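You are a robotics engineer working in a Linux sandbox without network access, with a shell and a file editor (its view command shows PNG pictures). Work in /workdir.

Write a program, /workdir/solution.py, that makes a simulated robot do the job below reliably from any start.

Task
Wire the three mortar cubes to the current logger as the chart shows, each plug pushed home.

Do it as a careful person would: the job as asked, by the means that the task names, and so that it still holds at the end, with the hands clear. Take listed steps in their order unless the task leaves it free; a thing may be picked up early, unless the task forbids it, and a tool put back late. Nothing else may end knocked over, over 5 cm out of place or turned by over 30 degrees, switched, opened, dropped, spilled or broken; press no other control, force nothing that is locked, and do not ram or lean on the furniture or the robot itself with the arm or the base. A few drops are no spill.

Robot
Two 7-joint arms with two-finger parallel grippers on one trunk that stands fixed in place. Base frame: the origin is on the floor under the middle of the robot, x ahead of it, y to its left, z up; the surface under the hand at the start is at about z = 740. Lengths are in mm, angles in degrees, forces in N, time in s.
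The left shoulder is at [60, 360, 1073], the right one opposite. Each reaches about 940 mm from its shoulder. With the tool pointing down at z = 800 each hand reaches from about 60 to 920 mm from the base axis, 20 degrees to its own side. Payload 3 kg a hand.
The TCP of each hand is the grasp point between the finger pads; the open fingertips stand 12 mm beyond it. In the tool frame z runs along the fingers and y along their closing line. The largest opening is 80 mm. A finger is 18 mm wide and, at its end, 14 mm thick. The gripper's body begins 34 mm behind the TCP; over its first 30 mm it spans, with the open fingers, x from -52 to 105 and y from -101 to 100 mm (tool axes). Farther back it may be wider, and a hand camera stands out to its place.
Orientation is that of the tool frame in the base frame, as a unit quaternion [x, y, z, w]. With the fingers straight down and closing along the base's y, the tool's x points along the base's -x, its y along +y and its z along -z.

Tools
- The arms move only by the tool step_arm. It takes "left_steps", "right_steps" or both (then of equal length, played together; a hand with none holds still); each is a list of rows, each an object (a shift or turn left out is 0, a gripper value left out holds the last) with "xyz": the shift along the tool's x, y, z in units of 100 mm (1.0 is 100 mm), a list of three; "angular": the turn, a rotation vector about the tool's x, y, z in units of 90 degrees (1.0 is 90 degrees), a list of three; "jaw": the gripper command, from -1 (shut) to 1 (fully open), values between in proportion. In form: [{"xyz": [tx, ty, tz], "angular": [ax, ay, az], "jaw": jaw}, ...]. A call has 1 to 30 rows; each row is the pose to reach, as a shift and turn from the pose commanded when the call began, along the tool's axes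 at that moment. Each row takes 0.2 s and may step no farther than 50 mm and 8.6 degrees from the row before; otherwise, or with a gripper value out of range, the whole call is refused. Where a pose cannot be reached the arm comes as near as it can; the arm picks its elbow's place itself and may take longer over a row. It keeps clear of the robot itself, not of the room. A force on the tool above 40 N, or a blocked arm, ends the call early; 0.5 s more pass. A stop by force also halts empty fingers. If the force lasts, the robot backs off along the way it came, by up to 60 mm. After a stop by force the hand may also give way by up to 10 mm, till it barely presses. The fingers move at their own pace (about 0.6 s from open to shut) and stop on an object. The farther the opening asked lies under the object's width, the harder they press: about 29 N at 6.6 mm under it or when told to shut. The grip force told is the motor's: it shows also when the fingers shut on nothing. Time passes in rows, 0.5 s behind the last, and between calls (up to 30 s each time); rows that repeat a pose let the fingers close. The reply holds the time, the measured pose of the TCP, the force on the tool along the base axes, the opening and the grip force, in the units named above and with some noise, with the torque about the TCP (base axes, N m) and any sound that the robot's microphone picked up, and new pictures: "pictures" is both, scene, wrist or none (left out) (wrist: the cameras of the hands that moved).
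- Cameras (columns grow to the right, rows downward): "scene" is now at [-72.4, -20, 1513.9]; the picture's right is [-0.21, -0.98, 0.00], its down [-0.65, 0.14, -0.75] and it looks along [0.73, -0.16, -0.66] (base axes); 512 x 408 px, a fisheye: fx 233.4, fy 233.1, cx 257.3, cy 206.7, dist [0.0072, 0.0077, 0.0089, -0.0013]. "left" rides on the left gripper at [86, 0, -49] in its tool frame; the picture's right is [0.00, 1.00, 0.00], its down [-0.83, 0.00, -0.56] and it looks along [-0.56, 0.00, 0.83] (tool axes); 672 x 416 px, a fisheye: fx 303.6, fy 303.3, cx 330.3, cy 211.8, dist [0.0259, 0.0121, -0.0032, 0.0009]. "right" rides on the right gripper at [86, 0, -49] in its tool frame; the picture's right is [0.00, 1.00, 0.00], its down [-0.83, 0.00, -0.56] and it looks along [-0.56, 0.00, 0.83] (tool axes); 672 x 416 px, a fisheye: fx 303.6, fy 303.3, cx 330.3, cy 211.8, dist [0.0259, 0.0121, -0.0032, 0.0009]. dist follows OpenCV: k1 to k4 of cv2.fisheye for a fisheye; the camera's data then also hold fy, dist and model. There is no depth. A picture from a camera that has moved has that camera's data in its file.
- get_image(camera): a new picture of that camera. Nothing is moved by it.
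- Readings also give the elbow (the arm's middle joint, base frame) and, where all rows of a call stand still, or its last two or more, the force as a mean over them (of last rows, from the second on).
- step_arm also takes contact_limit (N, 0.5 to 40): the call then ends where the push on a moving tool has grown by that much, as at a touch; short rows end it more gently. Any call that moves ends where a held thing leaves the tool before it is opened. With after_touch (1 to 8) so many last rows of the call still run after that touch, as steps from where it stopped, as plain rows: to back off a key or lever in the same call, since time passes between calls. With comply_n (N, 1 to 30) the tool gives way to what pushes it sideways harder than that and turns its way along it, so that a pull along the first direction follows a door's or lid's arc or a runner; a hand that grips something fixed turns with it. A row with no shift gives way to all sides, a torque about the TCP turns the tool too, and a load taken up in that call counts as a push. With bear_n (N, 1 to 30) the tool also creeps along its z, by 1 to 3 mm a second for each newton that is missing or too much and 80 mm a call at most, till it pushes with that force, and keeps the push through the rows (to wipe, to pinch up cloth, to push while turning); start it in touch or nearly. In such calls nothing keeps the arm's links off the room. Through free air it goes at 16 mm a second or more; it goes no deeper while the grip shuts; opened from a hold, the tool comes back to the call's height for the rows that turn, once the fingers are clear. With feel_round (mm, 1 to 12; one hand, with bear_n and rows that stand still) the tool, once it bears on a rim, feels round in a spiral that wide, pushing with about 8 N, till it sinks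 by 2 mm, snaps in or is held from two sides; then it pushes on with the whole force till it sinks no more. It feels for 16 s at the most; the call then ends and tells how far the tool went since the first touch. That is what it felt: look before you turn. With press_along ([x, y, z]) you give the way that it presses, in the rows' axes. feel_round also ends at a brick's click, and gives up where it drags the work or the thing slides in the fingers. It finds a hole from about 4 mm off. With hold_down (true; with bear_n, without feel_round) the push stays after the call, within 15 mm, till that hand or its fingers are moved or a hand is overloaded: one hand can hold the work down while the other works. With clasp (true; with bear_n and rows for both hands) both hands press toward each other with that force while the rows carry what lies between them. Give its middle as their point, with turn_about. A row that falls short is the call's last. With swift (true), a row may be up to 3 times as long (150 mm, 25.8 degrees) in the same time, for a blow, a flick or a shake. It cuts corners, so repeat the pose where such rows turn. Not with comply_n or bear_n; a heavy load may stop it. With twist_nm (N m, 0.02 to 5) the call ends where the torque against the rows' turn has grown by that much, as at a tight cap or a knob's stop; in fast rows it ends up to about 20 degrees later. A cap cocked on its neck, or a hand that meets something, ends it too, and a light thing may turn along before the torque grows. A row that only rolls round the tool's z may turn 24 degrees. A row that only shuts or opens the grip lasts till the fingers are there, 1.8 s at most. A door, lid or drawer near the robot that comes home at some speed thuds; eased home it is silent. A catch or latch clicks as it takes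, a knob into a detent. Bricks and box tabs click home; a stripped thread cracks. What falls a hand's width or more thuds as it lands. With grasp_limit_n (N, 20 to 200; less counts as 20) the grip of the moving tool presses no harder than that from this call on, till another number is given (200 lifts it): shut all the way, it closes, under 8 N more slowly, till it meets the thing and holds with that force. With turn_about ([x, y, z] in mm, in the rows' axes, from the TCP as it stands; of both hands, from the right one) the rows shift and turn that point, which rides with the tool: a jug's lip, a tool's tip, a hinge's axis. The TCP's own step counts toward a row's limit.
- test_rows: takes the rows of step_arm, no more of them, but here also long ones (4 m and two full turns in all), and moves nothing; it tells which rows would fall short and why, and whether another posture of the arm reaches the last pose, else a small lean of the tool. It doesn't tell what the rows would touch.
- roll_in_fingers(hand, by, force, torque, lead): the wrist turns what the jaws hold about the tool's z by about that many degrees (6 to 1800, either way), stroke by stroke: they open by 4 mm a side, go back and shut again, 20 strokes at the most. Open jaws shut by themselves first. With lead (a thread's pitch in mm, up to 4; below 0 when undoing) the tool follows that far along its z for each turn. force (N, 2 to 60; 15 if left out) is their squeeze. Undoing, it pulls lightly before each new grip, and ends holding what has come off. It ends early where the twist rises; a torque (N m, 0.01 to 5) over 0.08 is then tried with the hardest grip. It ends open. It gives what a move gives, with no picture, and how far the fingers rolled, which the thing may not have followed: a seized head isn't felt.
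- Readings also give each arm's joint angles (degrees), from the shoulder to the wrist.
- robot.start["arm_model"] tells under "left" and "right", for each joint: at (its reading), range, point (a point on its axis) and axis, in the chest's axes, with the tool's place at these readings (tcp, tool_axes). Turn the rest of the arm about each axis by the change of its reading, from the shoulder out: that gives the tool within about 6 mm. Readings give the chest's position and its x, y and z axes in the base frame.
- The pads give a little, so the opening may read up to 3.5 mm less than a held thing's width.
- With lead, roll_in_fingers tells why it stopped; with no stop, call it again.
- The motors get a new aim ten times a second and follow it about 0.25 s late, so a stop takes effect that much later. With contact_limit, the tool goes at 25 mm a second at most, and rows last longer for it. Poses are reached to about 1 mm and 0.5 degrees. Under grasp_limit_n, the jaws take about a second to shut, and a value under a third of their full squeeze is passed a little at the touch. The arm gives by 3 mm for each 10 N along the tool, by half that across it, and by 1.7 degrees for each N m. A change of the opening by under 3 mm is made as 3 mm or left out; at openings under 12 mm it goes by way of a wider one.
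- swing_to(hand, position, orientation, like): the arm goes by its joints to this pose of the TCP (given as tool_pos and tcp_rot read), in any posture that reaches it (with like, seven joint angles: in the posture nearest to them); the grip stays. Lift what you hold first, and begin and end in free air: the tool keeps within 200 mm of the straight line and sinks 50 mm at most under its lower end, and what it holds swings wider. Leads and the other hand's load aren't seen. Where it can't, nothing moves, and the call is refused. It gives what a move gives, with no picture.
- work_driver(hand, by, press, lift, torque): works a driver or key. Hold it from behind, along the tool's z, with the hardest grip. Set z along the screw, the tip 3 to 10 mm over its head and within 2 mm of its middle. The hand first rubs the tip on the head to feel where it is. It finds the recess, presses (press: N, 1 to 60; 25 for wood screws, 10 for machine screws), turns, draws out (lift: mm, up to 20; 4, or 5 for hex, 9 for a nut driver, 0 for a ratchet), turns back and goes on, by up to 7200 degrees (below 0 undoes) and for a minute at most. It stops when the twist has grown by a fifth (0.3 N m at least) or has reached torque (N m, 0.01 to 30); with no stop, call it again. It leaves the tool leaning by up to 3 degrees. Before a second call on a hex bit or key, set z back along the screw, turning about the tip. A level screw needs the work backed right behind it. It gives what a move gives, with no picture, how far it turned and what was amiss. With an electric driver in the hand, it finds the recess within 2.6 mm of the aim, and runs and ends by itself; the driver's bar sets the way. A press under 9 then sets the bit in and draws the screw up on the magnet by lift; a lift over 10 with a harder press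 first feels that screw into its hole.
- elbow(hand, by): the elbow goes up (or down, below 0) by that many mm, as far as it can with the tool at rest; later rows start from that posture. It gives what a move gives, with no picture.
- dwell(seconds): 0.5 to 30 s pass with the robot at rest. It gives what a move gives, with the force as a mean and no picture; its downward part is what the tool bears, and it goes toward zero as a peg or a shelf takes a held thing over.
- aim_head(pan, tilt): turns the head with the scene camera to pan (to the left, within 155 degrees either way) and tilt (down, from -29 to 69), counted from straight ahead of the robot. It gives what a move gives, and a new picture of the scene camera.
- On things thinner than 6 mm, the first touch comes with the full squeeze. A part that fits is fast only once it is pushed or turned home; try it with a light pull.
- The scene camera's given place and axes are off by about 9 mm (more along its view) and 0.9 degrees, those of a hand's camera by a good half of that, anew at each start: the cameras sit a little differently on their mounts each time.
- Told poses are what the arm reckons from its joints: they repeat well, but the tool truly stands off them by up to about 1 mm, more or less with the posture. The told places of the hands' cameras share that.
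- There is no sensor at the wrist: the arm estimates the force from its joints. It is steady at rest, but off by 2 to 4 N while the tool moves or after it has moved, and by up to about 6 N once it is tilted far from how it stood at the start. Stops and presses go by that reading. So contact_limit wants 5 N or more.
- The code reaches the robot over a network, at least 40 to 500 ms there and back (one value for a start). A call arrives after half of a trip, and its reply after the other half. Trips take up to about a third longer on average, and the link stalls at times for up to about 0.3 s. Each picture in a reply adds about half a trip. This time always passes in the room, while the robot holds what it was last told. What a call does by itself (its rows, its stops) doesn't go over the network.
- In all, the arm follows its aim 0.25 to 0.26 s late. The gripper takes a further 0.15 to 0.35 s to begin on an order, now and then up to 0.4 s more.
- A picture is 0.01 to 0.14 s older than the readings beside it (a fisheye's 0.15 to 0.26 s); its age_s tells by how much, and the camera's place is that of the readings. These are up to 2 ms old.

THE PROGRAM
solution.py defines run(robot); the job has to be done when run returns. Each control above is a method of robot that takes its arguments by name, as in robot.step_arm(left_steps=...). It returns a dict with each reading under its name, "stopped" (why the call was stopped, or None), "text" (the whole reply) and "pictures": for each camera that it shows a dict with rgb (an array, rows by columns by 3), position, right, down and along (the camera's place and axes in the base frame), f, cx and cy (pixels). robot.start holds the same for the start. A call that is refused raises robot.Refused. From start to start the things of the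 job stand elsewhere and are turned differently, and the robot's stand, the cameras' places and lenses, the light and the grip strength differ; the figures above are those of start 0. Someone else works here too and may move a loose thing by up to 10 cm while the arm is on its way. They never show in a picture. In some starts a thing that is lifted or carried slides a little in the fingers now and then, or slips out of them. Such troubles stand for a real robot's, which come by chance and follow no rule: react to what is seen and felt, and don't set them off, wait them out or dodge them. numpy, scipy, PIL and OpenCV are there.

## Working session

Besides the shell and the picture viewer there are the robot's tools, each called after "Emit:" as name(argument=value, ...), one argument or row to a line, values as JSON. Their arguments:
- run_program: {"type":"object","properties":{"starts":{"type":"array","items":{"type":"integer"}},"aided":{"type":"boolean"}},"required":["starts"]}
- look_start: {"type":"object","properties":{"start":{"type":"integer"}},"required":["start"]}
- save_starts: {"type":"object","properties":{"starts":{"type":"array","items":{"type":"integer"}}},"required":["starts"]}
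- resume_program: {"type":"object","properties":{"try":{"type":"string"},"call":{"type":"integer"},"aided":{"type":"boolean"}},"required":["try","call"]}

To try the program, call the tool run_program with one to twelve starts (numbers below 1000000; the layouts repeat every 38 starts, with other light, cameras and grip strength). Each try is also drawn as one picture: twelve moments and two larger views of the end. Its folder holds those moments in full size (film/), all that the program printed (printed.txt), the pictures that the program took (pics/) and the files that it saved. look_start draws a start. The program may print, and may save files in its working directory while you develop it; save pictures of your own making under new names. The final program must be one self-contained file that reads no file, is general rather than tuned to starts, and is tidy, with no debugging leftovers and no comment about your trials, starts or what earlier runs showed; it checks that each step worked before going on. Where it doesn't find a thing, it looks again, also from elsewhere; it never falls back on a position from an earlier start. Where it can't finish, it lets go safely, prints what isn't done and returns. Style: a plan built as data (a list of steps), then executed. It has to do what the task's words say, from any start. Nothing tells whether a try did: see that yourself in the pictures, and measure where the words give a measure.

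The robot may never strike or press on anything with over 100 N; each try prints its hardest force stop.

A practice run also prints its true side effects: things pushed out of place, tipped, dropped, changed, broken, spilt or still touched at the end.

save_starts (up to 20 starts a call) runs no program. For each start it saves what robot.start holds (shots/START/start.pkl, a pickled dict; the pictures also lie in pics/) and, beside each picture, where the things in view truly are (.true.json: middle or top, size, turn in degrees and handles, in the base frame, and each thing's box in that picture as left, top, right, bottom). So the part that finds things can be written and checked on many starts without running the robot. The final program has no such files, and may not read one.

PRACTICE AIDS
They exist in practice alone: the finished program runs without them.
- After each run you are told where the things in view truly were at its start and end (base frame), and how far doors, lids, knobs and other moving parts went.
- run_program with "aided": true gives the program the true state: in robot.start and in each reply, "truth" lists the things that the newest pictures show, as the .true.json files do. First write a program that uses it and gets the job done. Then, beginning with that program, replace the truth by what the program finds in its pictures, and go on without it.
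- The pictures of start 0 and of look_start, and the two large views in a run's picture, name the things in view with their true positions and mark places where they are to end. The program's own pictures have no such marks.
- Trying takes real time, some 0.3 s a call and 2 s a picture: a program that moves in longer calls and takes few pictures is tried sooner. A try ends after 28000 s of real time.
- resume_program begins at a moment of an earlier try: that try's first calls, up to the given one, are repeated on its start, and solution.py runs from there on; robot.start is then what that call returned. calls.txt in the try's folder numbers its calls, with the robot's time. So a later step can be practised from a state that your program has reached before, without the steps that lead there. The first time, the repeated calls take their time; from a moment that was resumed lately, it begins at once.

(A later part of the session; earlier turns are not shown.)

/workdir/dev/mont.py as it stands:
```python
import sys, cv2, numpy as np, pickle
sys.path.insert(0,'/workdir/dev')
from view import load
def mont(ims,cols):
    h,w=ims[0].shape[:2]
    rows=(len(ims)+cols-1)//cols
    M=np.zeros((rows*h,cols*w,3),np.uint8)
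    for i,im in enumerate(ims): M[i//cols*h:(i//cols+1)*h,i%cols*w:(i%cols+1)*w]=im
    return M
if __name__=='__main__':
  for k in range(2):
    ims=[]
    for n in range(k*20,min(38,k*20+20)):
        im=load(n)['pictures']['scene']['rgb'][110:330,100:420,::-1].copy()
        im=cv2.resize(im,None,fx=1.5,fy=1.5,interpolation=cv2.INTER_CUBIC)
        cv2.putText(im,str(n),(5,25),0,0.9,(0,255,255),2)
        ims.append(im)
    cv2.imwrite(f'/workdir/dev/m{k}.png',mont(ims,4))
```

```bash
cd /workdir; cat src/d_plugs.py src/f_grips.py
```

```text
# ---------------------------------------------------------------- leads

COLOURS = ("red", "black")
PLUG_RADIUS = 5.5
PLUG_Z = TABLE_Z + PLUG_RADIUS
BODY_LENGTH = 30.0              # a plug's place is the middle of its body
PIN_LENGTH = 18.0
CONE_LENGTH = 11.0


class Plan:
    """A view laid flat on the table, with how red and how black each spot is against the top."""

    def __init__(self, view, low, high, hidden=(), cell=1.0):
        self.view, self.cell, self.low = view, cell, np.array(low[:2], float)
        rows, columns = ((np.array(high[:2]) - self.low) / cell).astype(int)
        self.points = grid((*self.low, PLUG_Z), (cell, 0, 0), (0, cell, 0), rows, columns)
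        rgb, seen = view.sample(self.points)
        self.rgb = cv2.GaussianBlur(rgb, (0, 0), 0.5 / cell)
        covered = np.zeros(seen.shape, np.uint8)
        for corners in hidden:
            cv2.fillConvexPoly(covered, cv2.convexHull(self.cells(corners)[:, ::-1].round().astype(np.int32)), 1)
        self.seen = seen & (covered == 0) & ~view.behind_fingers(self.points)
        coarse = cv2.resize(cv2.GaussianBlur(rgb, (0, 0), 1.5 / cell), None, fx=cell / 2, fy=cell / 2, interpolation=cv2.INTER_AREA)
        level = cv2.morphologyEx(coarse[..., 1], cv2.MORPH_CLOSE, cv2.getStructuringElement(cv2.MORPH_ELLIPSE, (23, 23)))
        level = np.maximum(cv2.resize(cv2.GaussianBlur(level, (0, 0), 1.5), (columns, rows)), 1.0)
        bright = np.percentile(level[self.seen], 80) if self.seen.any() else 255.0
        self.table = self.seen & (level > 0.5 * bright)
        bare = self.table & (self.rgb[..., 1] > 0.9 * level) & (level > 0.8 * bright)
        cast = np.median(self.rgb[bare][:, 0] / self.rgb[bare][:, 1]) if bare.any() else 1.0
        green, red = self.rgb[..., 1] / level, self.rgb[..., 0] / (level * cast)
        reds = np.clip((red - green - 0.1) / 0.38, 0, 1)
        blacks = np.clip((0.76 - red) / 0.4, 0, 1) * np.clip(1.3 - 6 * (red - green), 0, 1)
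        self.mask = {"red": reds * self.table, "black": blacks * self.table}
        self.dark = np.maximum(np.clip((0.8 - green) / 0.42, 0, 1), reds) * self.table
        self.bare = (self.table & (self.dark < 0.4)).astype(np.float32)

    def cells(self, points):
        """Row and column at which the camera sees these points."""
        eye = self.view.position
        offset = np.asarray(points, float) - eye
        flat = eye[:2] + offset[..., :2] * ((PLUG_Z - eye[2]) / np.minimum(offset[..., 2:], -5.0))
        return (flat - self.low) / self.cell

    def read(self, layer, points):
        cells = self.cells(points)
        return ndimage.map_coordinates(layer, [cells[..., 0], cells[..., 1]], order=1, output=np.float32)


def plug_outline(places, axes, eye):
    """Points just inside and just outside the outlines of plugs as seen from eye, and points on their bodies."""
    sight = unit(places - eye)
    side = unit(np.cross(axes, sight))
    along = np.sum(axes * sight, -1, keepdims=True)
    slant = along / np.sqrt(np.maximum(1 - along ** 2, 0.05))
    half, margin = BODY_LENGTH / 2, 1.4
    flank = [(s, sign * PLUG_RADIUS, 0, sign, 0) for s in np.linspace(-half + 2, half - 2, 7) for sign in (-1, 1)]
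    cone = [(-half - s, sign * (4.3 - 0.19 * s), 0, sign, 0) for s in (5.0, 7.5, 10.0) for sign in (-1, 1)]
    front = [(half, w, 1, 0, math.sqrt(PLUG_RADIUS ** 2 - w ** 2)) for w in (-4.2, -3.6, -3.0, 3.0, 3.6, 4.2)]
    body = [(s, w, 0, 0, 0) for s in np.linspace(-half + 2, half - 2, 5) for w in (-2.5, 0, 2.5)]
    s, w, out_s, out_w, bulge = np.array(flank + cone + front + body).T
    s = s + bulge * np.abs(slant)
    edge = places[..., None, :] + s[..., None] * axes[..., None, :] + w[:, None] * side[..., None, :]
    outward = ((out_s * np.sqrt(1 + slant ** 2))[..., None] * axes[..., None, :]
               + out_w[:, None] * side[..., None, :]) * margin
    count = len(flank + cone + front)
    return (edge - outward)[..., :count, :], (edge + outward)[..., :count, :], edge[..., count:, :]


def plug_score(plan, colour, places, axes):
    """How well plugs of a colour with these places and axes fit a plan: about 1 for a free plug."""
    inner, outer, body = plug_outline(places, axes, plan.view.position)
    own = plan.mask[colour]
    edges = plan.read(own, inner) - plan.read(own, outer)
    filled = 0.6 * plan.read(own, body) + 0.4 * plan.read(plan.dark, body)
    return (0.4 * edges[..., :14].mean(-1) + 0.25 * edges[..., 14:20].mean(-1) + 0.35 * edges[..., 20:].mean(-1)
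            - 1.5 * (1 - filled.mean(-1)))


def level_axes(yaws):
    yaws = np.radians(yaws)
    return np.stack([np.cos(yaws), np.sin(yaws), np.zeros_like(yaws)], -1)


def refine_plug(plan, colour, place, yaw):
    """Climbs from a rough pose of a lying plug to the one that fits best."""
    moves = np.array(list(itertools.product((-1, 0, 1), repeat=3)), float)
    for size in (1.6, 1.6, 0.8, 0.8, 0.4, 0.4, 0.2):
        places = place + size * (1.5 * moves[:, :1] * heading(yaw) + 0.7 * moves[:, 1:2] * heading(yaw + 90))
        yaws = yaw + 2.5 * size * moves[:, 2]
        scores = plug_score(plan, colour, places, level_axes(yaws))
        best = int(np.argmax(scores))
        place, yaw = places[best], yaws[best]
    return {"colour": colour, "place": place, "yaw": wrap(yaw), "score": float(scores[best]), "plan": plan}


def overlap(a, b):
    """Whether two plug fits lie on the same body."""
    offset = a["place"] - b["place"]
    return any(abs(offset @ heading(p["yaw"])) < 24 and abs(offset @ heading(p["yaw"] + 90)) < 8.5 for p in (a, b))


def distinct(plugs):
    kept = []
    for plug in sorted(plugs, key=lambda p: -p["score"]):
        if not any(overlap(plug, other) for other in kept):
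            kept.append(plug)
    return kept


def on_table(plan, plug):
    """Whether the table shows on both sides of a plug, as it does not along its edges."""
    sides = [grid(plug["place"] - 12 * heading(plug["yaw"]) + side * heading(plug["yaw"] + 90), 4 * heading(plug["yaw"]),
                  side / 3 * heading(plug["yaw"] + 90), 7, 6) for side in (-9.0, 9.0)]
    return all(plan.read(plan.bare, points).mean() > 0.1 for points in sides)


def find_plugs(plan, least=0.25):
    """The plugs that lie on the table in a plan."""
    plugs = []
    yaws = np.arange(0.0, 360.0, 10.0)
    for colour in COLOURS:
        thick = cv2.GaussianBlur(plan.mask[colour].astype(np.float32), (0, 0), 3.0 / plan.cell)
        spacing = int(round(2 / plan.cell))
        seeds = plan.points[::spacing, ::spacing][thick[::spacing, ::spacing] > 0.66]
        if len(seeds) > 1500:
            seeds = seeds[::len(seeds) // 1500 + 1]
        if not len(seeds):
            continue
        scores = plug_score(plan, colour, np.repeat(seeds[:, None], len(yaws), 1),
                            np.repeat(level_axes(yaws)[None], len(seeds), 0))
        tried = []
        for index in np.argsort(-scores, axis=None)[:600]:
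            seed, turn = np.unravel_index(index, scores.shape)
            if scores[seed, turn] < least - 0.3 or len(tried) > 40:
                break
            if all(np.linalg.norm(seeds[seed] - place) > 8 or abs(wrap(yaws[turn] - yaw)) > 35 for place, yaw in tried):
                tried.append((seeds[seed], yaws[turn]))
                plugs.append(refine_plug(plan, colour, seeds[seed], yaws[turn]))
    return distinct([plug for plug in plugs if plug["score"] > least and on_table(plan, plug)])


STRIDE = 4.0                    # of a traced cable


def trace(plan, colour, start, yaw, length, width=250):
    """Follows a cable by a beam search; gives for each stride the beam's points, yaws, costs and forerunners."""
    layer = np.clip(1.6 * plan.mask[colour] + 0.45 * plan.dark, 0, 1)
    layer = np.where(plan.table, layer * (1 - 0.55 * (plan.mask[colour] < 0.3 * plan.dark)), 0.55).astype(np.float32)
    turns = np.array([-18.0, -10.0, -4.0, 0.0, 4.0, 10.0, 18.0])
    points, yaws, costs = np.array([start], float), np.array([yaw], float), np.zeros(1)
    beams = []
    for _ in range(int(length / STRIDE)):
        before = np.repeat(np.arange(len(points)), len(turns))
        bend = np.tile(turns, len(points))
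        yaws = yaws[before] + bend
        points = points[before] + STRIDE * level_axes(yaws)
        costs = costs[before] + (1 - plan.read(layer, points)) + (bend / 16.0) ** 2
        order = np.argsort(costs)
        keys = np.column_stack([points[order, :2] / 1.5, yaws[order] % 360 / 8.0]).round().astype(np.int64)
        kept = order[np.sort(np.unique(keys @ (1 << 24, 1 << 8, 1), return_index=True)[1])[:width]]
        points, yaws, costs = points[kept], yaws[kept], costs[kept]
        beams.append((points, yaws, costs, before[kept]))
    return beams


def tail(plug):
    return plug["place"] - (BODY_LENGTH / 2 + CONE_LENGTH) * heading(plug["yaw"])


def own_cable(plan, plug, length):
    """Points along a plug's cable, from the plug on, each with the yaw that leads to the plug."""
    path, index = [], 0
    for points, yaws, _, before in reversed(trace(plan, plug["colour"], tail(plug), plug["yaw"] + 180, length + 40)):
        path.append((points[index], wrap(yaws[index] + 180)))
        index = before[index]
    path = path[::-1][:int(length / STRIDE)]
    return list(itertools.takewhile(lambda item: plan.read(plan.table.astype(np.float32), item[0][None])[0] > 0.5, path))


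def pairings(items):
    """All ways to sort items into pairs."""
    if not items:
        yield []
    for i in range(1, len(items)):
        for rest in pairings(items[1:i] + items[i + 1:]):
            yield [(items[0], items[i])] + rest


def apart(a, b):
    return math.hypot(np.linalg.norm((a["place"] - b["place"])[:2]), 0.5 * wrap(a["yaw"] - b["yaw"]))


def chance_of(end, plug):
    """How likely a loose end is to lie as this plug does: most stay put, and those that were stirred go farthest."""
    def density(pose, spread):
        return math.exp(-apart(pose, plug) / spread) / (8 * math.pi * spread ** 3)

    if end["sent"]:
        return 0.1 * density(end, 2.5) + 0.4 * density(end["sent"], 5.0) + 0.5 * density(end["sent"], 50.0)
    still, spread = (0.15, 60.0) if end["stirred"] else (0.7, 25.0)
    return still * density(end, 2.5) + (1 - still) * density(end, spread)


def follow(ends, plugs):
    """Tells which of the plugs now seen is which loose end; None for an end that does not show."""
    costs = np.full((len(ends), len(plugs) + len(ends)), 12.0)
    for (i, end), (j, plug) in itertools.product(enumerate(ends), enumerate(plugs)):
        gain = 25 * (min(plug["score"], 0.8) - 0.25)
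        costs[i, j] = -math.log(chance_of(end, plug)) - gain if end["colour"] == plug["colour"] else 1e3
    return [plugs[j] if j < len(plugs) else None for j in optimize.linear_sum_assignment(costs)[1]]


# ---------------------------------------------------------------- choosing grips

FINGER_LENGTH = 12.0            # beyond the TCP
FINGER_WIDTH = 18.0
FINGER_THICKNESS = 14.0
CABLE = 3.5


def hand_points(opening):
    """Points over the outside of fingers, gripper and camera, in the tool frame."""
    half = opening / 2
    fingers = [(x, side * (half + y), z) for x in (-10, 10) for side in (-1, 1)
               for y, z in ((0, 12), (8, 12), (15, 12), (0, -10), (10, -10), (20, -10), (0, -34), (14, -34), (28, -34))]
    body = [(x, y, z) for y in np.linspace(-102, 102, 19)
            for x, z in ((-52, -110), (-52, -46), (-26, -34), (0, -34), (26, -34), (34, -60), (34, -110))]
    camera = [(x, y, z) for y in (-24, -12, 0, 12, 24) for x, z in ((50, -34), (70, -34), (90, -36), (108, -50))]
    return np.array(fingers + body + camera, float)


def room(things, position, angles, opening):
    """How far a hand in this pose stays from the things."""
    points = position + hand_points(opening) @ tool_axes(*angles).T
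    return min(thing.gap(points) for thing in things)


class Grip:
    """Fingers standing on the table about a spot; rise is how far they keep above it as they shut."""

    def __init__(self, spot, yaw, tilt, opening, kind="plug", trouble=0.0, rise=0.0):
        self.spot, self.angles, self.opening = np.array(spot, float), (yaw, tilt, 0.0), opening
        self.kind, self.trouble, self.rise = kind, trouble, rise
        lean = math.radians(tilt)
        height = TABLE_Z + FINGER_LENGTH * math.cos(lean) + FINGER_WIDTH / 2 * math.sin(lean)
        back = (height + rise - PLUG_Z) * math.tan(lean)
        self.position = np.array([spot[0], spot[1], height]) - back * heading(yaw)

    def room(self, things):
        return room(things, self.position, self.angles, self.opening)

    def spare_reach(self, rig, hand):
        return rig.spare_reach(hand, self.position, self.angles)


def patch(spot, yaw, along, across):
    """A grid of points a millimetre apart about a spot, over ranges along and across a yaw."""
    return grid(spot + along[0] * heading(yaw) + across[0] * heading(yaw + 90), heading(yaw), heading(yaw + 90),
                int(along[1] - along[0]) + 1, int(across[1] - across[0]) + 1)


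def litter(plan, layer, spot, yaw, along, across):
    """The dark area in square millimetres to the left and to the right of a spot."""
    return np.array([np.sum(plan.read(layer, patch(spot, yaw, along, span)) > 0.55)
                     for span in (across, (-across[1], -across[0]))])


def clutter_about(plan, plug):
    """What lies about a plug, and of that what is as thick as a plug."""
    offset = plan.points - plug["place"]
    along, across = offset @ heading(plug["yaw"]), np.abs(offset @ heading(plug["yaw"] + 90))
    clutter = plan.dark * ~((across < np.where(along < 17, 7.5, 4.5)) & (along > -28) & (along < 35))
    disc = cv2.getStructuringElement(cv2.MORPH_ELLIPSE, (int(7 / plan.cell) | 1,) * 2)
    return clutter, cv2.morphologyEx(clutter.astype(np.float32), cv2.MORPH_OPEN, disc)


def crossed(plan, plug, clutter, along):
    """How likely it is that a cable lies across this stretch of a plug."""
    other = plan.mask[COLOURS[plug["colour"] == "red"]]
    if litter(plan, other, plug["place"], plug["yaw"], (along[0], min(along[1], 12)), (0, 2)).min() > 3:
        return 1.0
    wider = (along[0] - 4, along[1] + 4)
    own = clutter * (plan.mask[plug["colour"]] > 0.4)
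    return 0.4 * (litter(plan, own, plug["place"], plug["yaw"], wider, (8, 10)).min() > 2)


def plug_grips(plan, plug, tilts):
    """The ways to take a lying plug by its body: facing as it does, or the other way round only to move it."""
    clutter, thick = clutter_about(plan, plug)
    grips = []
    manners = ((0, 22.0), (0, 17.0), (180, 22.0), (150, 32.0), (210, 32.0))
    for along, (turn, opening) in itertools.product((-4.0, 0.0, -7.0, 3.0), manners):
        spot, yaw = plug["place"] + along * heading(plug["yaw"]), wrap(plug["yaw"] + turn)
        zone = (-10, 10), (5, opening / 2 + FINGER_THICKNESS + 1)
        cables, plugs = (litter(plan, layer, spot, yaw, *zone).sum() for layer in (clutter, thick))
        trouble = (0.2 * (cables > 4) + 0.002 * cables + min(plugs / 15, 2.5) + 0.01 * abs(along + 4)
                   + 0.01 * abs(22 - opening) + 2.0 * crossed(plan, plug, clutter, (along - 11, along + 11)))
        rise = CABLE + 0.3 if cables > 4 else 0.0
        grips += [Grip(spot, yaw, tilt, opening, "backward" if turn else "plug", trouble, rise) for tilt in tilts]
    return grips


def cable_grips(plan, plug, path):
    """The ways to pinch a plug's cable; the best are near the plug, where nothing else lies beside it."""
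    return [Grip(spot, yaw, 4.0, 15.0, "cable", STRIDE * number / 160
                 + litter(plan, plan.dark, spot, yaw, (-11, 11), (5.5, 22)).sum() / 12)
            for number, (spot, yaw) in enumerate(path) if number % 2]


def rakes(plan, plug, path):
    """Where shut fingers can be set down behind a plug or its cable to draw it away from the things."""
    clutter, _ = clutter_about(plan, plug)
    stations = [(plug["place"] + along * heading(plug["yaw"]), plug["yaw"], 9.5, trouble)
                for along, trouble in ((-12, 0.0), (-22, 0.02), (0, 0.05), (20, 0.5))]
    stations += [(spot, yaw, 5.0, 0.1 + STRIDE * number / 100) for number, (spot, yaw) in enumerate(path) if number % 2]
    grips = []
    for spot, yaw, clear, trouble in stations:
        slant = abs(math.sin(math.radians(yaw)))
        if slant > 0.55:
            behind = spot + (FINGER_WIDTH / 2 + (clear + FINGER_THICKNESS * math.sqrt(1 - slant ** 2)) / slant, 0, 0)
            trouble += min(litter(plan, clutter, behind, 0.0, (-9, 9), (0, 14)).sum() / 100, 0.6)
            grips += [Grip(behind, 0.0, tilt, 0.0, "rake", trouble + tilt / 500) for tilt in (20.0, 30.0)]
    return grips


def bare_share(plans, place, yaw):
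    """How much of the table about a plug that lay there would be bare."""
    points = patch(place, yaw, (-42, 40), (-32, 32))[::2, ::2]
    return np.mean(np.max([plan.read(plan.bare, points) for plan in plans], 0))
```

```bash
cd /workdir; cat src/g_job.py
```

```text
# ---------------------------------------------------------------- the job

TRAVEL_Z = 905.0                # fingertips pass over everything at this height of the TCP
VIEW_Z = 1000.0
PUSH = 30.0
PUSHING_TILT = 25.0
EFFORT = {"plug": 0.0, "rake": 0.8, "backward": 0.9, "cable": 1.2}      # of the ways to get at a plug


class Job:
    """What is known of the bench, and the steps that can be done on it."""

    def __init__(self, robot):
        self.rig = Rig(robot)
        self.things, self.leads, self.ends, self.plans, self.links = [], [], [], [], []
        self.scanned = False
        self.held = None

    # ---- getting about

    def parked(self, hand):
        return np.array([390.0, 400.0 * SIDE[hand], 1060.0]), (0, 0, 0)

    def rise(self):
        """Lifts the hands that are down among the things."""
        low = [hand for hand in HANDS if self.rig.aim[hand][0][2] < TRAVEL_Z - 10]
        if low:
            self.rig.go({hand: [((*self.rig.aim[hand][0][:2], TRAVEL_Z), None)] for hand in low})

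    def visit(self, hand, position, angles, opening=80.0, look=True):
        """Brings one hand to a pose in free air, with the other out of its way, and looks from there."""
        rig, other = self.rig, HANDS[hand == "left"]
        self.rise()
        angles = (rig.wrist_yaw(hand, position, angles[0]), *angles[1:])
        if np.linalg.norm(rig.aim[other][0] - self.parked(other)[0]) > 20:
            rig.move(other, *self.parked(other))
            rig.straighten(other)
        path = [((*position[:2], max(position[2], TRAVEL_Z)), angles)] + [(position, None)] * int(position[2] < TRAVEL_Z)
        reply = rig.go({hand: path}, opening=opening, look=look)
        return rig.view(hand, reply) if look else None

    def peer(self, hand, position, angles):
        """A view from a pose, or from as near to it as the hand reaches."""
        return self.visit(hand, self.rig.within_reach(hand, np.array(position, float), angles), angles)

    def nearest_hand(self, position):
        return min(HANDS, key=lambda hand: np.linalg.norm(position - self.rig.shoulder[hand]))

    def others(self, thing):
        return [other for other in self.things if other is not thing]

    def flatten(self, view, low, high, cell=1.0):
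        return Plan(view, low, high, [hull for thing in self.things for hull in thing.hulls()], cell)

    def recover(self):
        """After a setback: lays down what is held and lifts the hands."""
        self.scanned = False
        try:
            if self.held:
                self.lay_down(HANDS)
        finally:
            if self.held:
                self.let_go(self.held["hand"])
        self.rise()

    def withdraw(self):
        self.rise()
        self.rig.go({hand: [self.parked(hand)] for hand in HANDS}, opening=80.0)

    # ---- finding the sockets

    def survey(self):
        """Finds the things by their sockets, and from the same pictures how the hands' cameras sit."""
        rig, views = self.rig, []
        for x in (480.0, 600.0, 400.0):
            views += rig.look({hand: ((x, 160 * SIDE[hand], 980), (0, 25, 0)) for hand in HANDS})
            if len(pair_groups(views)) >= 4:
                break
        else:
            raise Setback("the sockets were not found")
        places = np.array([group[0]["places"].mean(0) for group in pair_groups(views)])
        front = np.array([np.median(places[:, 0]), (places[:, 1].min() + places[:, 1].max()) / 2 - 60, TABLE_Z])
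        stations = [((120, 40, 150, 0, 0, 0), (120, -260, 150, 0, 0, 0)),
                    ((140, 290, 150, 0, 0, 0), (120, -40, 150, 0, 0, 0)),
                    ((160, 300, 145, -35, 15, 0), (140, -150, 145, 35, 15, 0)),
                    ((140, 180, 150, 35, 0, 0), (140, -180, 150, -35, 0, 0)),
                    ((170, 200, 160, 0, 20, -20), (160, -160, 160, 0, 20, 20))]
        for aside in (0.0, 50.0, -50.0):
            for station in stations:
                views += rig.look({hand: (front + (-back, left + aside, up), angles)
                                   for hand, (back, left, up, *angles) in zip(HANDS, station)})
            groups = [group for group in pair_groups(views) if len(group) > 1]
            if len(groups) >= 6:
                groups = sorted(sorted(groups, key=len)[-6:], key=lambda group: -group[0]["places"][0, 1])
                tracks = [[pair["rings"][k] for pair in group] for group in groups for k in (0, 1)]
                places, rig.mount = adjust(tracks, [g[0]["places"][k] for g in groups for k in (0, 1)], rig.mount)
                low = places[:, 2] < (places[:, 2].min() + places[:, 2].max()) / 2
                if low.sum() == 6:
                    self.logger = Thing(places[low])
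                    self.cubes = [Thing(pair) for pair in places[~low].reshape(3, 2, 3)]
                    self.things = [self.logger] + self.cubes
                    note("things", [(thing.middle, round(thing.yaw, 1)) for thing in self.things])
                    return
        raise Setback("not all sockets were found")

    def refind(self, thing):
        """Looks for a thing's free sockets, from other places too; gives how far they have moved."""
        wanted, views = thing.free(), []
        before = np.array([thing.socket(i) for i in wanted])
        middle = before.mean(0)
        for number, (back, left) in enumerate(((105, 0), (150, 50), (150, -50), (220, 0))):
            views.append(self.peer(self.nearest_hand(middle), (middle[0] - back, middle[1] + left, TRAVEL_Z), (0, 5, 0)))
            seen = wanted & thing.locate(views, self.others(thing), 135.0)
            if len(seen) >= min(len(wanted), 4 if number < 2 else 2):
                return np.linalg.norm(np.array([thing.socket(i) for i in wanted]) - before, axis=1).max()
        raise Setback(f"the sockets of {thing.name} were not found again")

    # ---- backing the things against the rail

    def push_back(self, thing):
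        """Slides a loose thing toward the rail with shut fingers, above its sockets, and squares it there."""
        rig, yaw = self.rig, thing.yaw
        left = float(np.clip(12 * yaw, -47, 47)) if thing.is_logger else 0.0
        start, angles = thing.point(-30.0, left, 23.0), (yaw, PUSHING_TILT, 0)
        hand, way = self.nearest_hand(start), 20.0
        while way < 160 and room(self.others(thing), start + (way + 5) * heading(yaw), angles, 0.0) > 2:
            way += 5
        self.visit(hand, start + (-15, 0, 60), angles, opening=0.0, look=False)
        rig.move(hand, start, step=20)
        self.scanned = False
        stopped = rig.shift(hand, way * heading(yaw), step=1.7, contact_limit=25 if thing.is_logger else 18)["stopped"]
        contact = rig.position(hand)
        thing.middle = thing.middle + max((contact - start) @ heading(yaw) - 17.0, 0) * heading(yaw)
        note(" push", thing.name, hand, "way", way, "went", round((contact - start) @ heading(yaw) - 17.0, 1), str(stopped)[:75])
        if stopped and abs(yaw) > 3 and not thing.is_logger:
            corner = thing.point(CUBE_DEPTH, -math.copysign(CUBE_WIDTH / 2, yaw))
            turns = -np.linspace(0, np.clip(yaw, -15, 15), 13)[1:]
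            arc = [(corner + Rotation.from_euler("z", turn, degrees=True).apply(contact - corner),
                    (yaw + turn, PUSHING_TILT, 0)) for turn in turns]
            reply = rig.go({hand: arc}, rest=2, bear_n=14, press_along=(heading(yaw) @ rig.aim[hand][1]).tolist())
            note(" drag", rig.position(hand) - arc[-1][0], rig.force(hand), str(reply["stopped"])[:75])
        rig.shift(hand, -22 * heading(yaw), step=6)
        return bool(stopped)

    def seat(self):
        """Backs the things against the rail, the nearest first, so that they take the push that a plug needs."""
        for _ in range(20):
            loose = [thing for thing in self.things if thing.free() and thing.pushes_due]
            if not loose:
                return
            thing = min(loose, key=lambda thing: thing.middle[0])
            before = thing.middle
            stopped = self.push_back(thing)
            slid = max(np.linalg.norm(thing.middle - before), self.refind(thing))
            lined_up = thing.middle[0] > max(other.middle[0] for other in self.things) - 3 and abs(thing.yaw) < 2
            thing.pushes_due = 0 if stopped and (slid < 3 or lined_up) else thing.pushes_due - 1
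            note("seat", thing.name, "slid", round(slid, 1), thing.middle, round(thing.yaw, 1), "due", thing.pushes_due, "t", self.rig.state["t"], "call", len(LOG))

    # ---- finding the leads

    def table_views(self, offset=(0.0, 0.0)):
        """Plans of the table's two halves, seen by the hands from above."""
        self.rise()
        x, y = self.logger.middle[:2]
        views = self.rig.look({hand: ((x - 120 + offset[0], y + 160 * SIDE[hand] + offset[1], VIEW_Z), (0, -18, 0))
                               for hand in HANDS}, opening=80.0)
        audit_call()
        for hand in HANDS:
            self.rig.straighten(hand)
        return [self.flatten(view, (x - 390, view.position[1] - 330), (x + 40, view.position[1] + 330)) for view in views]

    def sighted(self, plans):
        plugs = [dict(plug, score=plug["score"] - 0.0003 * np.linalg.norm((plug["place"] - plan.view.position)[:2]))
                 for plan in plans for plug in find_plugs(plan)]
        return distinct(plugs)

    def find_leads(self):
        """Finds the twelve plugs and which of them belong together."""
        plans = []
        for offset in ((0, 0), (40, 60), (40, -60), (-70, 0)):
            plans += self.table_views(offset)
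            plugs = self.sighted(plans)
            sets = [[plug for plug in plugs if plug["colour"] == colour][:6] for colour in COLOURS]
            if all(len(some) == 6 and some[-1]["score"] > 0.4 for some in sets):
                break
        else:
            raise Setback("not all plugs were found")
        self.plans, self.scanned = plans[:2], True
        for some in sets:
            self.leads += min(pairings(some), key=lambda pairs: sum(unlike(a, b) for a, b in pairs))
        for lead in self.leads:
            for end, partner in (lead, lead[::-1]):
                end.update(partner=partner, socket=None, seen=True, stirred=False, sent=None, tries=[])
                self.ends.append(end)
        audit(self)

    def scan(self, wanted):
        """Looks where the loose plugs lie now; looks from other places too if the wanted one does not show."""
        if self.scanned and wanted["seen"]:
            return
        loose, plans = [end for end in self.ends if end["socket"] is None], []
        for offset in ((0, 0), (40, 70), (40, -70), (-80, 0)):
            plans += self.table_views(offset)
            found = follow(loose, self.sighted(plans))
            if any(end is wanted and plug for end, plug in zip(loose, found)):
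                break
        for end, plug in zip(loose, found):
            end["seen"] = plug is not None
            if plug:
                end.update(plug, stirred=False, sent=None, tries=end["tries"] if apart(end, plug) < 15 else [])
        self.plans, self.scanned = plans[:2], True
        audit(self)
        for thing in self.things:
            if thing.free() and not thing.shows([plan.view for plan in plans]):
                moved = self.refind(thing)
                note(" not shown", thing.name, "moved", round(moved, 1))
                thing.pushes_due = max(thing.pushes_due, 4 * (moved > 8))

    def inspect(self, hand, end):
        """Looks straight down on a plug from near, and gives the plan."""
        place = end["place"]
        view = self.peer(hand, (place[0] + 72, place[1], TRAVEL_Z), (0, -14, 0))
        plan = self.flatten(view, place[:2] - (170, 280), place[:2] + (140, 280), 0.7)
        plug = refine_plug(plan, end["colour"], place, end["yaw"])
        note(" inspect", round(plug["score"], 2), "off", plug["place"] - place, round(wrap(plug["yaw"] - end["yaw"]), 1))
        if plug["score"] < 0.3:
            end["stirred"] = end["partner"]["stirred"] = True
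            raise Setback("a plug was not where it had been seen")
        end.update(plug)
        return plan

    # ---- handling plugs

    def send(self, end, place, yaw):
        """Notes where a plug is being taken."""
        end["sent"], end["partner"]["stirred"], self.scanned = {"place": np.array(place), "yaw": yaw}, True, False

    def hover(self, hand, grip, look=False):
        return self.visit(hand, grip.position + 60 * UP, grip.angles, grip.opening, look)

    def set_down(self, hand, position):
        """Lowers the fingers till they touch; gives how far above the position that was."""
        self.scanned = False
        self.rig.move(hand, position + 17 * UP, step=16)
        self.rig.move(hand, position - 4 * UP, step=2.0, contact_limit=5)
        return self.rig.position(hand)[2] - position[2]

    def let_go(self, hand, opening=22.0):
        self.held = None
        self.rig.shift(hand, 0.8 * UP)
        self.rig.move(hand, opening=opening, rest=3)
        self.rig.shift(hand, 50 * UP, step=15)

    def take(self, hand, end, grip, plan):
        """Takes a plug by its body; gives the place of the pin's tip in the tool frame."""
        rig, axis, aside = self.rig, heading(end["yaw"]), heading(end["yaw"] + 90)
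        near = self.flatten(self.hover(hand, grip, look=True), end["place"][:2] - 70, end["place"][:2] + 70, 0.5)
        again = refine_plug(near, end["colour"], end["place"], end["yaw"])
        note(" hover", round(again["score"], 2), (again["place"] - end["place"]) @ tool_axes(end["yaw"]), round(wrap(again["yaw"] - end["yaw"]), 1))
        if again["score"] < 0.0:
            end["stirred"] = end["partner"]["stirred"] = True
            raise Setback("a plug was not where it had been seen")
        position = grip.position + np.clip((again["place"] - end["place"]) @ aside, -5, 5) * (again["score"] > 0.5) * aside
        above = self.set_down(hand, position)
        table = above if abs(above) < 2.2 else 0.5
        if above < 6.0:
            rig.move(hand, position + max(table + grip.rise, above + 0.3) * UP, step=4)
            rig.move(hand, opening=0.0, rest=4)
        note(" touch", round(above, 1), "rise", grip.rise, "opening", grip.opening, "width", rig.width(hand))
        if not 9.0 < rig.width(hand) < 11.7:
            end["stirred"] = True
            self.let_go(hand, grip.opening)
            raise Setback("a plug could not be taken")
        turn = 180.0 * (grip.kind == "backward")
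        self.held = {"hand": hand, "end": end, "turn": turn, "ahead": 0.0}
        tip = end["place"] + (BODY_LENGTH / 2 + PIN_LENGTH) * axis + (table - 0.3) * UP
        tip = (tip - rig.position(hand)) @ tool_axes(*grip.angles) * (1, 0, 1)
        self.send(end, end["place"], end["yaw"])
        if not turn and litter(plan, clutter_about(plan, end)[0], end["place"], end["yaw"], (0, 40), (5, 11)).min() > 2:
            note(" backing out")
            if room(self.things, rig.aim[hand][0] - 36 * axis, grip.angles, 11.0) > 4:
                rig.shift(hand, 5 * UP - 36 * axis, step=10)
        return tip

    def resting_place(self, hands):
        """A bare spot on which the held plug can be laid, and from which one of these hands can take it."""
        rig, hand, end = self.rig, self.held["hand"], self.held["end"]
        ahead, (yaw_now, tilt, _) = self.held["ahead"], rig.angles(hand)
        here = rig.position(hand) + ahead * heading(yaw_now)
        best, least = None, math.inf
        spots = itertools.product(np.arange(-290, -90, 20.0), np.arange(-340, 341, 20.0), (-60, -30, 0, 30, 60))
        for back, left, turn in spots:
            place = np.array([self.logger.middle[0] + back, self.logger.middle[1] + left, PLUG_Z])
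            yaw = yaw_now + turn
            cost = np.linalg.norm((place - here)[:2]) / 100 + abs(turn) / 90
            if cost < least and np.linalg.norm(place - end["partner"]["place"]) < 480:
                mine = Grip(place - ahead * heading(yaw), yaw, tilt, 22.0)
                next_one = Grip(place, yaw + self.held["turn"], 10.0, 22.0)
                cost += abs(rig.wrist_yaw(hand, place, yaw) - yaw) + rig.strain(hand, place, yaw) / 10
                takers = [other for other in hands if next_one.spare_reach(rig, other) > 15 and self.allowed(other, place)]
                if cost < least and takers and mine.spare_reach(rig, hand) > 0 and self.allowed(hand, mine.spot):
                    cost += min(self.awkward(other, next_one) for other in takers) + 40 * (1 - bare_share(self.plans, place, next_one.angles[0]))
                    if cost < least and min(mine.room(self.things), next_one.room(self.things)) > 12:
                        best, least = mine, cost
        note(" lay down", best and (best.spot, round(best.angles[0])), round(least, 2))
        return best or Grip((self.logger.middle[0] - 200, here[1], PLUG_Z), yaw_now, tilt, 22.0)

    def lay_down(self, hands):
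        rig, hand, grip = self.rig, self.held["hand"], self.resting_place(hands)
        yaw, here = grip.angles[0], rig.aim[hand][0]
        self.send(self.held["end"], grip.spot + self.held["ahead"] * heading(yaw), yaw + self.held["turn"])
        height = max(here[2], TABLE_Z + 75)
        if min(room(self.things, (*at[:2], height), (turn, *grip.angles[1:]), 11.0) for at in (here, grip.position)
               for turn in np.linspace(rig.angles(hand)[0], yaw, 4)) < 15:
            height = TRAVEL_Z
        rig.go({hand: [((*here[:2], height), None), ((*grip.position[:2], height), grip.angles)]}, step=20)
        self.set_down(hand, grip.position + 4 * UP)
        self.let_go(hand)

    def rake(self, hand, end, grip, hands):
        """Draws a plug that lies too near the things toward the robot, with shut fingers."""
        rig = self.rig
        for way in np.arange(20.0, 150.0, 8.0):
            after = Grip(end["place"] - (way, 0, 0), end["yaw"], 10.0, 22.0)
            if after.room(self.things) > 14:
                break
        self.hover(hand, grip)
        above = self.set_down(hand, grip.position)
        note(" rake", grip.spot, grip.angles[1], "touch", round(above, 1), "way", round(way))
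        self.send(end, after.spot, end["yaw"])
        rig.shift(hand, 0.4 * UP)
        rig.shift(hand, np.array([-way - 12, 0, 0]), step=5, contact_limit=12)
        rig.go({hand: [(rig.aim[hand][0] + (6, 0, 2), None), (rig.aim[hand][0] + (6, 0, 50), None)]}, step=15)

    def draw_out(self, hand, end, grip, hands):
        """Pinches a plug's cable, draws the plug out from under what lies on it, and lays it on a bare spot."""
        rig = self.rig
        self.hover(hand, grip)
        above = self.set_down(hand, grip.position)
        rig.shift(hand, 0.3 * UP, opening=0.0, rest=4)
        ahead = float(np.linalg.norm(end["place"] - grip.spot))
        note(" draw out", round(ahead), "touch", round(above, 1), "width", rig.width(hand))
        if not 1.0 < rig.width(hand) < 8.0:
            self.let_go(hand, grip.opening)
            raise Setback("a cable could not be pinched")
        self.held = {"hand": hand, "end": end, "turn": 0.0, "ahead": ahead}
        backward = -heading(grip.angles[0])
        ways = itertools.takewhile(lambda way: room(self.things, grip.position + way * backward, grip.angles, 4.0) > 4
                                   and rig.spare_reach(hand, grip.position + way * backward, grip.angles) > 0, range(0, 61, 10))
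        rig.shift(hand, 6 * UP + max(ways, default=0) * backward, step=10)
        self.lay_down(hands)

    # ---- plugging in

    def approach(self, thing, index, tilt, tip, depth):
        """The TCP's position with the pin's tip that deep in a socket."""
        return thing.socket(index) + depth * heading(thing.yaw) - tool_axes(thing.yaw, tilt) @ tip

    def carry(self, hand, end, thing, index, tilt, tip):
        """Brings the held plug over its socket, and makes sure by a look that the socket is still there."""
        rig = self.rig
        over = self.approach(thing, index, tilt, tip, -60.0)
        angles = (rig.wrist_yaw(hand, over, thing.yaw), tilt, 0)
        path, seen = [((*rig.aim[hand][0][:2], TRAVEL_Z - 20), None)], set()
        side = math.copysign(30.0, over[1] - end["partner"]["place"][1])
        was = thing.socket(index)
        try:
            for left in (-side, side):
                reply = rig.go({hand: path + [((over[0], over[1] + left, TRAVEL_Z), angles)]}, step=22, look=True)
                path, seen = [], seen | thing.locate([rig.view(hand, reply)], self.others(thing), 14.0)
                if index in seen:
                    break
        finally:
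            self.send(end, rig.position(hand), rig.angles(hand)[0])
        note(" carried", seen, thing.socket(index) - was, round(thing.yaw, 1), "w", rig.width(hand), "F", rig.force(hand), "side", left == side)
        if not 8.5 < rig.width(hand) < 12.5:
            raise Setback("a plug slipped from the fingers")
        if not seen:
            self.lay_down(HANDS)
            thing.pushes_due = 4 * (self.refind(thing) > 8)
            raise Setback(f"{thing.name} was not where it had been seen")

    def insert(self, hand, end, thing, index, tilt, tip):
        """Pushes the held plug home, lets go of it and looks at it."""
        rig, ahead = self.rig, heading(thing.yaw)
        angles = (thing.yaw, tilt, 0)
        before = self.approach(thing, index, tilt, tip, -22.0)
        rig.go({hand: [((*before[:2], TRAVEL_Z - 25), angles), (before, None)]}, step=20)
        for radius in (4, 8):
            rig.move(hand, self.approach(thing, index, tilt, tip, -7.0), angles, step=8, rest=1)
            reply = rig.press(hand, ahead, PUSH, 10, feel_round=radius)
            pin = rig.position(hand) + rig.axes(hand) @ tip - thing.socket(index)
            note(" feel", radius, pin @ tool_axes(thing.yaw) * (-1, 1, -1), angles_of(rig.axes(hand)) - angles, reply.get("heard"), reply.get(f"the {hand} tool went since the first touch"), rig.force(hand), rig.width(hand), str(reply["stopped"])[24:60])
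            if "snap" in str(reply.get("heard")):
                break
            rig.shift(hand, -(pin @ ahead + 12) * ahead, step=4)
        else:
            rig.shift(hand, -40 * ahead, step=15)
            raise Setback("a plug would not go home")
        self.held = None
        thing.plugged[index] = True
        end.update(socket=(thing, index), place=thing.socket(index))
        rig.move(hand, opening=24.0, rest=3)
        reply = rig.shift(hand, 45 * UP - 8 * ahead, step=15, look=True)
        note(" glare", round(thing.glare(rig.view(hand, reply), index), 2))

    def allowed(self, hand, place):
        """Whether a hand can work there with the other one parked."""
        return np.linalg.norm((place - self.parked(HANDS[hand == "left"])[0])[:2]) > 265

    def awkward(self, hand, grip):
        """What it costs a hand to turn as a grip needs."""
        yaw = self.rig.wrist_yaw(hand, grip.position, grip.angles[0])
        return abs(yaw) / 900 + self.rig.strain(hand, grip.position, yaw) / 100

    def ways(self, thing, index):
        """The hands and tilts with which a socket can be reached."""
        return [(hand, tilt) for hand, tilt in itertools.product(HANDS, (10.0, 16.0, 22.0))
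                if self.rig.spare_reach(hand, thing.socket(index) - 8 * heading(thing.yaw), (thing.yaw, tilt, 0)) > 0]

    def choose(self, plan, end, ways):
        """The hand and the grip that promise to get a plug on with the least trouble."""
        rig, path = self.rig, own_cable(plan, end, 240.0)
        grips = plug_grips(plan, end, (10.0, 16.0, 22.0)) + cable_grips(plan, end, path)
        if Grip(end["place"], end["yaw"], 10.0, 22.0).room(self.things) < 8:
            grips += rakes(plan, end, path)
        options = []
        for grip, hand in itertools.product(grips, HANDS):
            spare = grip.spare_reach(rig, hand)
            if spare > 0 and self.allowed(hand, grip.spot):
                cost = EFFORT[grip.kind] + grip.trouble + self.awkward(hand, grip) + max(60 - spare, 0) / 600
                cost += sum(0.4 + 0.4 * (np.linalg.norm(spot - grip.spot) < 5) for kind, spot in end["tries"] if kind == grip.kind)
                if grip.kind in ("plug", "backward"):
                    cost += grip.angles[1] / 200 + 0.7 * (grip.kind == "plug" and (hand, grip.angles[1]) not in ways)
                options.append((cost, hand, grip))
        for cost, hand, grip in sorted(options, key=lambda option: option[0]):
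            if grip.room(self.things) > (2 if grip.kind == "rake" else 4):
                note(" choice", grip.kind, hand, "cost", round(cost, 2), "trouble", round(grip.trouble, 2), "tilt", grip.angles[1], "yaw", round(rig.wrist_yaw(hand, grip.position, grip.angles[0])))
                end["tries"].append((grip.kind, grip.spot))
                return hand, grip
        raise Setback("a plug lies where it cannot be taken")

    def plug_in(self, end, thing, index):
        """Takes one end of a lead to its socket or, where it cannot be taken as it lies, frees it first."""
        self.seat()
        self.scan(end)
        note("plug", end["colour"], [e is end for e in self.ends].index(True), end["place"][:2], round(end["yaw"]), "seen", end["seen"], "->", thing.name, index, "t", self.rig.state["t"], "call", len(LOG))
        ways = self.ways(thing, index)
        if not end["seen"] or not ways:
            raise Setback("the plug was not found" if ways else "the socket is out of reach")
        if thing.pushes_due:
            return
        hands = {hand for hand, _ in ways}
        takers = sorted(hands, key=lambda hand: self.awkward(hand, Grip(end["place"], end["yaw"], 10.0, 22.0)))
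        above = end["place"] + (72, 0, TRAVEL_Z - PLUG_Z)
        lookers = [hand for hand in takers if self.rig.spare_reach(hand, above, (0, -14, 0)) > -30 and self.allowed(hand, above)]
        plan = self.inspect((lookers + [self.nearest_hand(end["place"])])[0], end)
        hand, grip = self.choose(plan, end, ways)
        if grip.kind == "rake":
            self.rake(hand, end, grip, hands)
        elif grip.kind == "cable":
            self.draw_out(hand, end, grip, hands)
        else:
            tip, tilt = self.take(hand, end, grip, plan), grip.angles[1]
            if grip.kind == "plug" and (hand, tilt) in ways:
                self.carry(hand, end, thing, index, tilt, tip)
                self.insert(hand, end, thing, index, tilt, tip)
            else:
                self.lay_down(hands)

    def read_chart(self):
        c = self.logger.middle
        self.peer("left", (c[0] - 40, c[1] + 20, 1020), (0, 45, 0))
        for cube, name in zip(self.cubes, "ABC"):
            cube.name = "cube " + name
        self.links = [(self.cubes[0], 1), (self.cubes[1], 2), (self.cubes[2], 0)]
```

```bash
cd /workdir; cat src/h_plan.py dev/dbg.py; cat dev/calls.py dev/sv.py dev/lib.py; ls runs
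```

```text
# ---------------------------------------------------------------- the plan

Step = collections.namedtuple("Step", "what action done tries")


def facing(lead):
    return unit(heading(lead[0]["yaw"]) + heading(lead[1]["yaw"]))


def unlike(a, b):
    """How little two plugs look like the two ends of a folded lead."""
    offset = a["place"] - b["place"]
    return math.hypot(np.linalg.norm(offset) - 40, offset @ facing((a, b)), 0.5 * wrap(a["yaw"] - b["yaw"]))


def opening_steps(job):
    return [Step("find the cubes and the logger", job.survey, lambda: job.things, 2),
            Step("read the chart", job.read_chart, lambda: job.links, 2),
            Step("find the six leads", job.find_leads, lambda: job.leads, 2)]


def wiring_steps(job):
    """Gives each lead to the link that it lies nearest to; the farthest lead goes first, and its nearer plug first."""
    wires = []
    for pole, colour in enumerate(COLOURS):
        leads = [lead for lead in job.leads if lead[0]["colour"] == colour]
        costs = [[((lead[0]["place"] - 150 * facing(lead))[1] - cube.middle[1]) ** 2 for cube, _ in job.links] for lead in leads]
        for lead, number in zip(leads, optimize.linear_sum_assignment(costs)[1]):
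            cube, channel = job.links[number]
            wires.append((lead, [(cube, pole), (job.logger, 2 * channel + pole)]))
    steps = []
    for lead, sockets in sorted(wires, key=lambda wire: -wire[0][0]["place"][0] - wire[0][1]["place"][0]):
        from_left = sorted(lead, key=lambda end: -np.cross(facing(lead), end["place"])[2])
        sockets.sort(key=lambda socket: -socket[0].socket(socket[1])[1])
        for end, (thing, index) in sorted(zip(from_left, sockets), key=lambda item: item[0]["place"][0]):
            steps.append(Step(f"plug a {end['colour']} lead into {thing.socket_name(index)}",
                              functools.partial(job.plug_in, end, thing, index), functools.partial(end.get, "socket"), 12))
    return steps


def execute(job, steps):
    """Repeats each step till its check holds; gives what could not be done."""
    failures = []
    for step in steps:
        reason = "it took too many tries"
        for _ in range(step.tries):
            if step.done():
                break
            try:
                step.action()
            except (Setback, job.rig.robot.Refused) as setback:
                reason = setback
                note("SETBACK", str(setback)[:150], "call", len(LOG))
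                with contextlib.suppress(Setback, job.rig.robot.Refused):
                    job.recover()
        if not step.done():
            failures.append(f"{step.what} ({reason})")
    return failures


def run(robot):
    job = Job(robot)
    try:
        failures = execute(job, opening_steps(job)) or execute(job, wiring_steps(job))
        job.table_views()
        job.rig.look({hand: ((job.logger.middle[0] - 130, job.logger.middle[1] + 170 * SIDE[hand], 940), (0, 5, 0)) for hand in HANDS})
        job.withdraw()
        print("not done: " + "; ".join(failures) if failures else "all six leads are plugged home")
    finally:
        save_log(job)

import pickle, time
_call = Rig.call
LOG = []
AUDIT = []
def _logged(self, name, **kw):
    r = _call(self, name, **kw)
    LOG.append((name, kw, r))
    return r
Rig.call = _logged
def save_log(job=None):
    pickle.dump(LOG, open('log.pkl', 'wb'))
    if job: pickle.dump((job.rig.mount, AUDIT), open('audit.pkl', 'wb'))
np.set_printoptions(precision=1, suppress=True, linewidth=170)
NOTES = open('notes.txt', 'w')
def note(*a):
    print(*[str(x).replace('np.float64','').replace('array','') for x in a], file=NOTES, flush=True)
SCANS = []
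def audit_call():
    SCANS.append(len(LOG))
def audit(job):
    AUDIT.append(dict(call=SCANS[-1], things=[dict(vars(t), plugged=list(t.plugged)) for t in job.things],
        ends=[dict(colour=e['colour'], place=e['place'].copy(), yaw=e['yaw'], seen=e['seen'], score=e['score'], socket=e['socket'] and (job.things.index(e['socket'][0]), e['socket'][1])) for e in job.ends]))
import sys,pickle,numpy as np
from lib import *
run=sys.argv[1]; L=pickle.load(open(f'/workdir/runs/{run}/log.pkl','rb'))
def line(i):
    n,kw,r=L[i]
    hs=[h for h in HANDS if h+'_steps' in kw]
    o={k:v for k,v in kw.items() if not k.endswith('_steps') and k not in('press_along','pictures')}
    s=f"{i+1} t={r.get('t')} {o if o else ''} "
    for h in hs:
        s+=f"{h[0]}[{len(kw[h+'_steps'])}] {np.array(r[h+'_tool_pos'])} {angles_of(Rotation.from_quat(r[h+'_tcp_rot']).as_matrix())} F{np.array(r[h+'_contact_force'])} w{r[h+'_gripper_width']} "
    extra=[l[:170] for l in r['text'].split('\n') if not l.startswith(('left_','right_','chest','head','t:','left joints','right joints','stops so','picture'))]
    return s+(' '.join(extra))
if len(sys.argv)>2:
    for i in range(int(sys.argv[2])-1,min(int(sys.argv[3]),len(L))): print(line(i))
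else:
    for i,(n,kw,r) in enumerate(L):
        t=r['text']
        if (r.get('stopped') and 'as much as was asked' not in r['stopped'] and 'feel_round' not in kw) or 'short' in t or ('heard' in r and 'feel_round' not in kw): print(line(i))
# show logged views: python3 sv.py RUN COLS ZOOM x0,y0,x1,y1 CALLh ...
from lib import *
run,cols,z=sys.argv[1],int(sys.argv[2]),float(sys.argv[3]); a=sys.argv[4:]
crop=[int(v) for v in a.pop(0).split(',')] if ',' in a[0] else [0,0,672,416]
L=pickle.load(open(f'/workdir/runs/{run}/log.pkl','rb'))
ims=[]
for k in a:
    h={'l':'left','r':'right'}.get(k[-1]); i=int(k.rstrip('lr'))-1
    P=L[i][2]['pictures']; im=np.ascontiguousarray(P[h or list(P)[0]]['rgb'][::-1,::-1][crop[1]:crop[3],crop[0]:crop[2]])
    im=cv2.resize(im,None,fx=z,fy=z,interpolation=cv2.INTER_CUBIC); cv2.putText(im,k,(5,16),0,0.55,(255,255,0),1); ims.append(im)
out(mont(ims,cols))
import glob, pickle, sys, time, os
for f in sorted(glob.glob('/workdir/src/*.py')):
    exec(compile(open(f).read(), f, 'exec'))
np.set_printoptions(precision=1, suppress=True, linewidth=170)
sys.path.insert(0,'/workdir/dev')
from mont import mont
def logviews(run):
    L = pickle.load(open(f'/workdir/runs/{run}/log.pkl','rb'))
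    return [View(p, h) for n,kw,r in L for h,p in r.get('pictures',{}).items() if h!='scene']
def out(im, name='m0'): cv2.imwrite(f'/workdir/dev/{name}.png', np.clip(im,0,255).astype(np.uint8)[...,::-1] if im.ndim==3 else np.clip(im,0,255).astype(np.uint8))
003_start0
004_start0
004_start17
004_start19
004_start25
004_start31
004_start5
005_start0
006_start17
006_start5
007_start0
007_start19
007_start26
007_start31
007_start4
008_start0
008_start1
008_start10
008_start11
008_start2
008_start3
008_start4
008_start5
008_start6
008_start7
008_start8
008_start9
009_start0
009_start10
009_start5
009_start7
```

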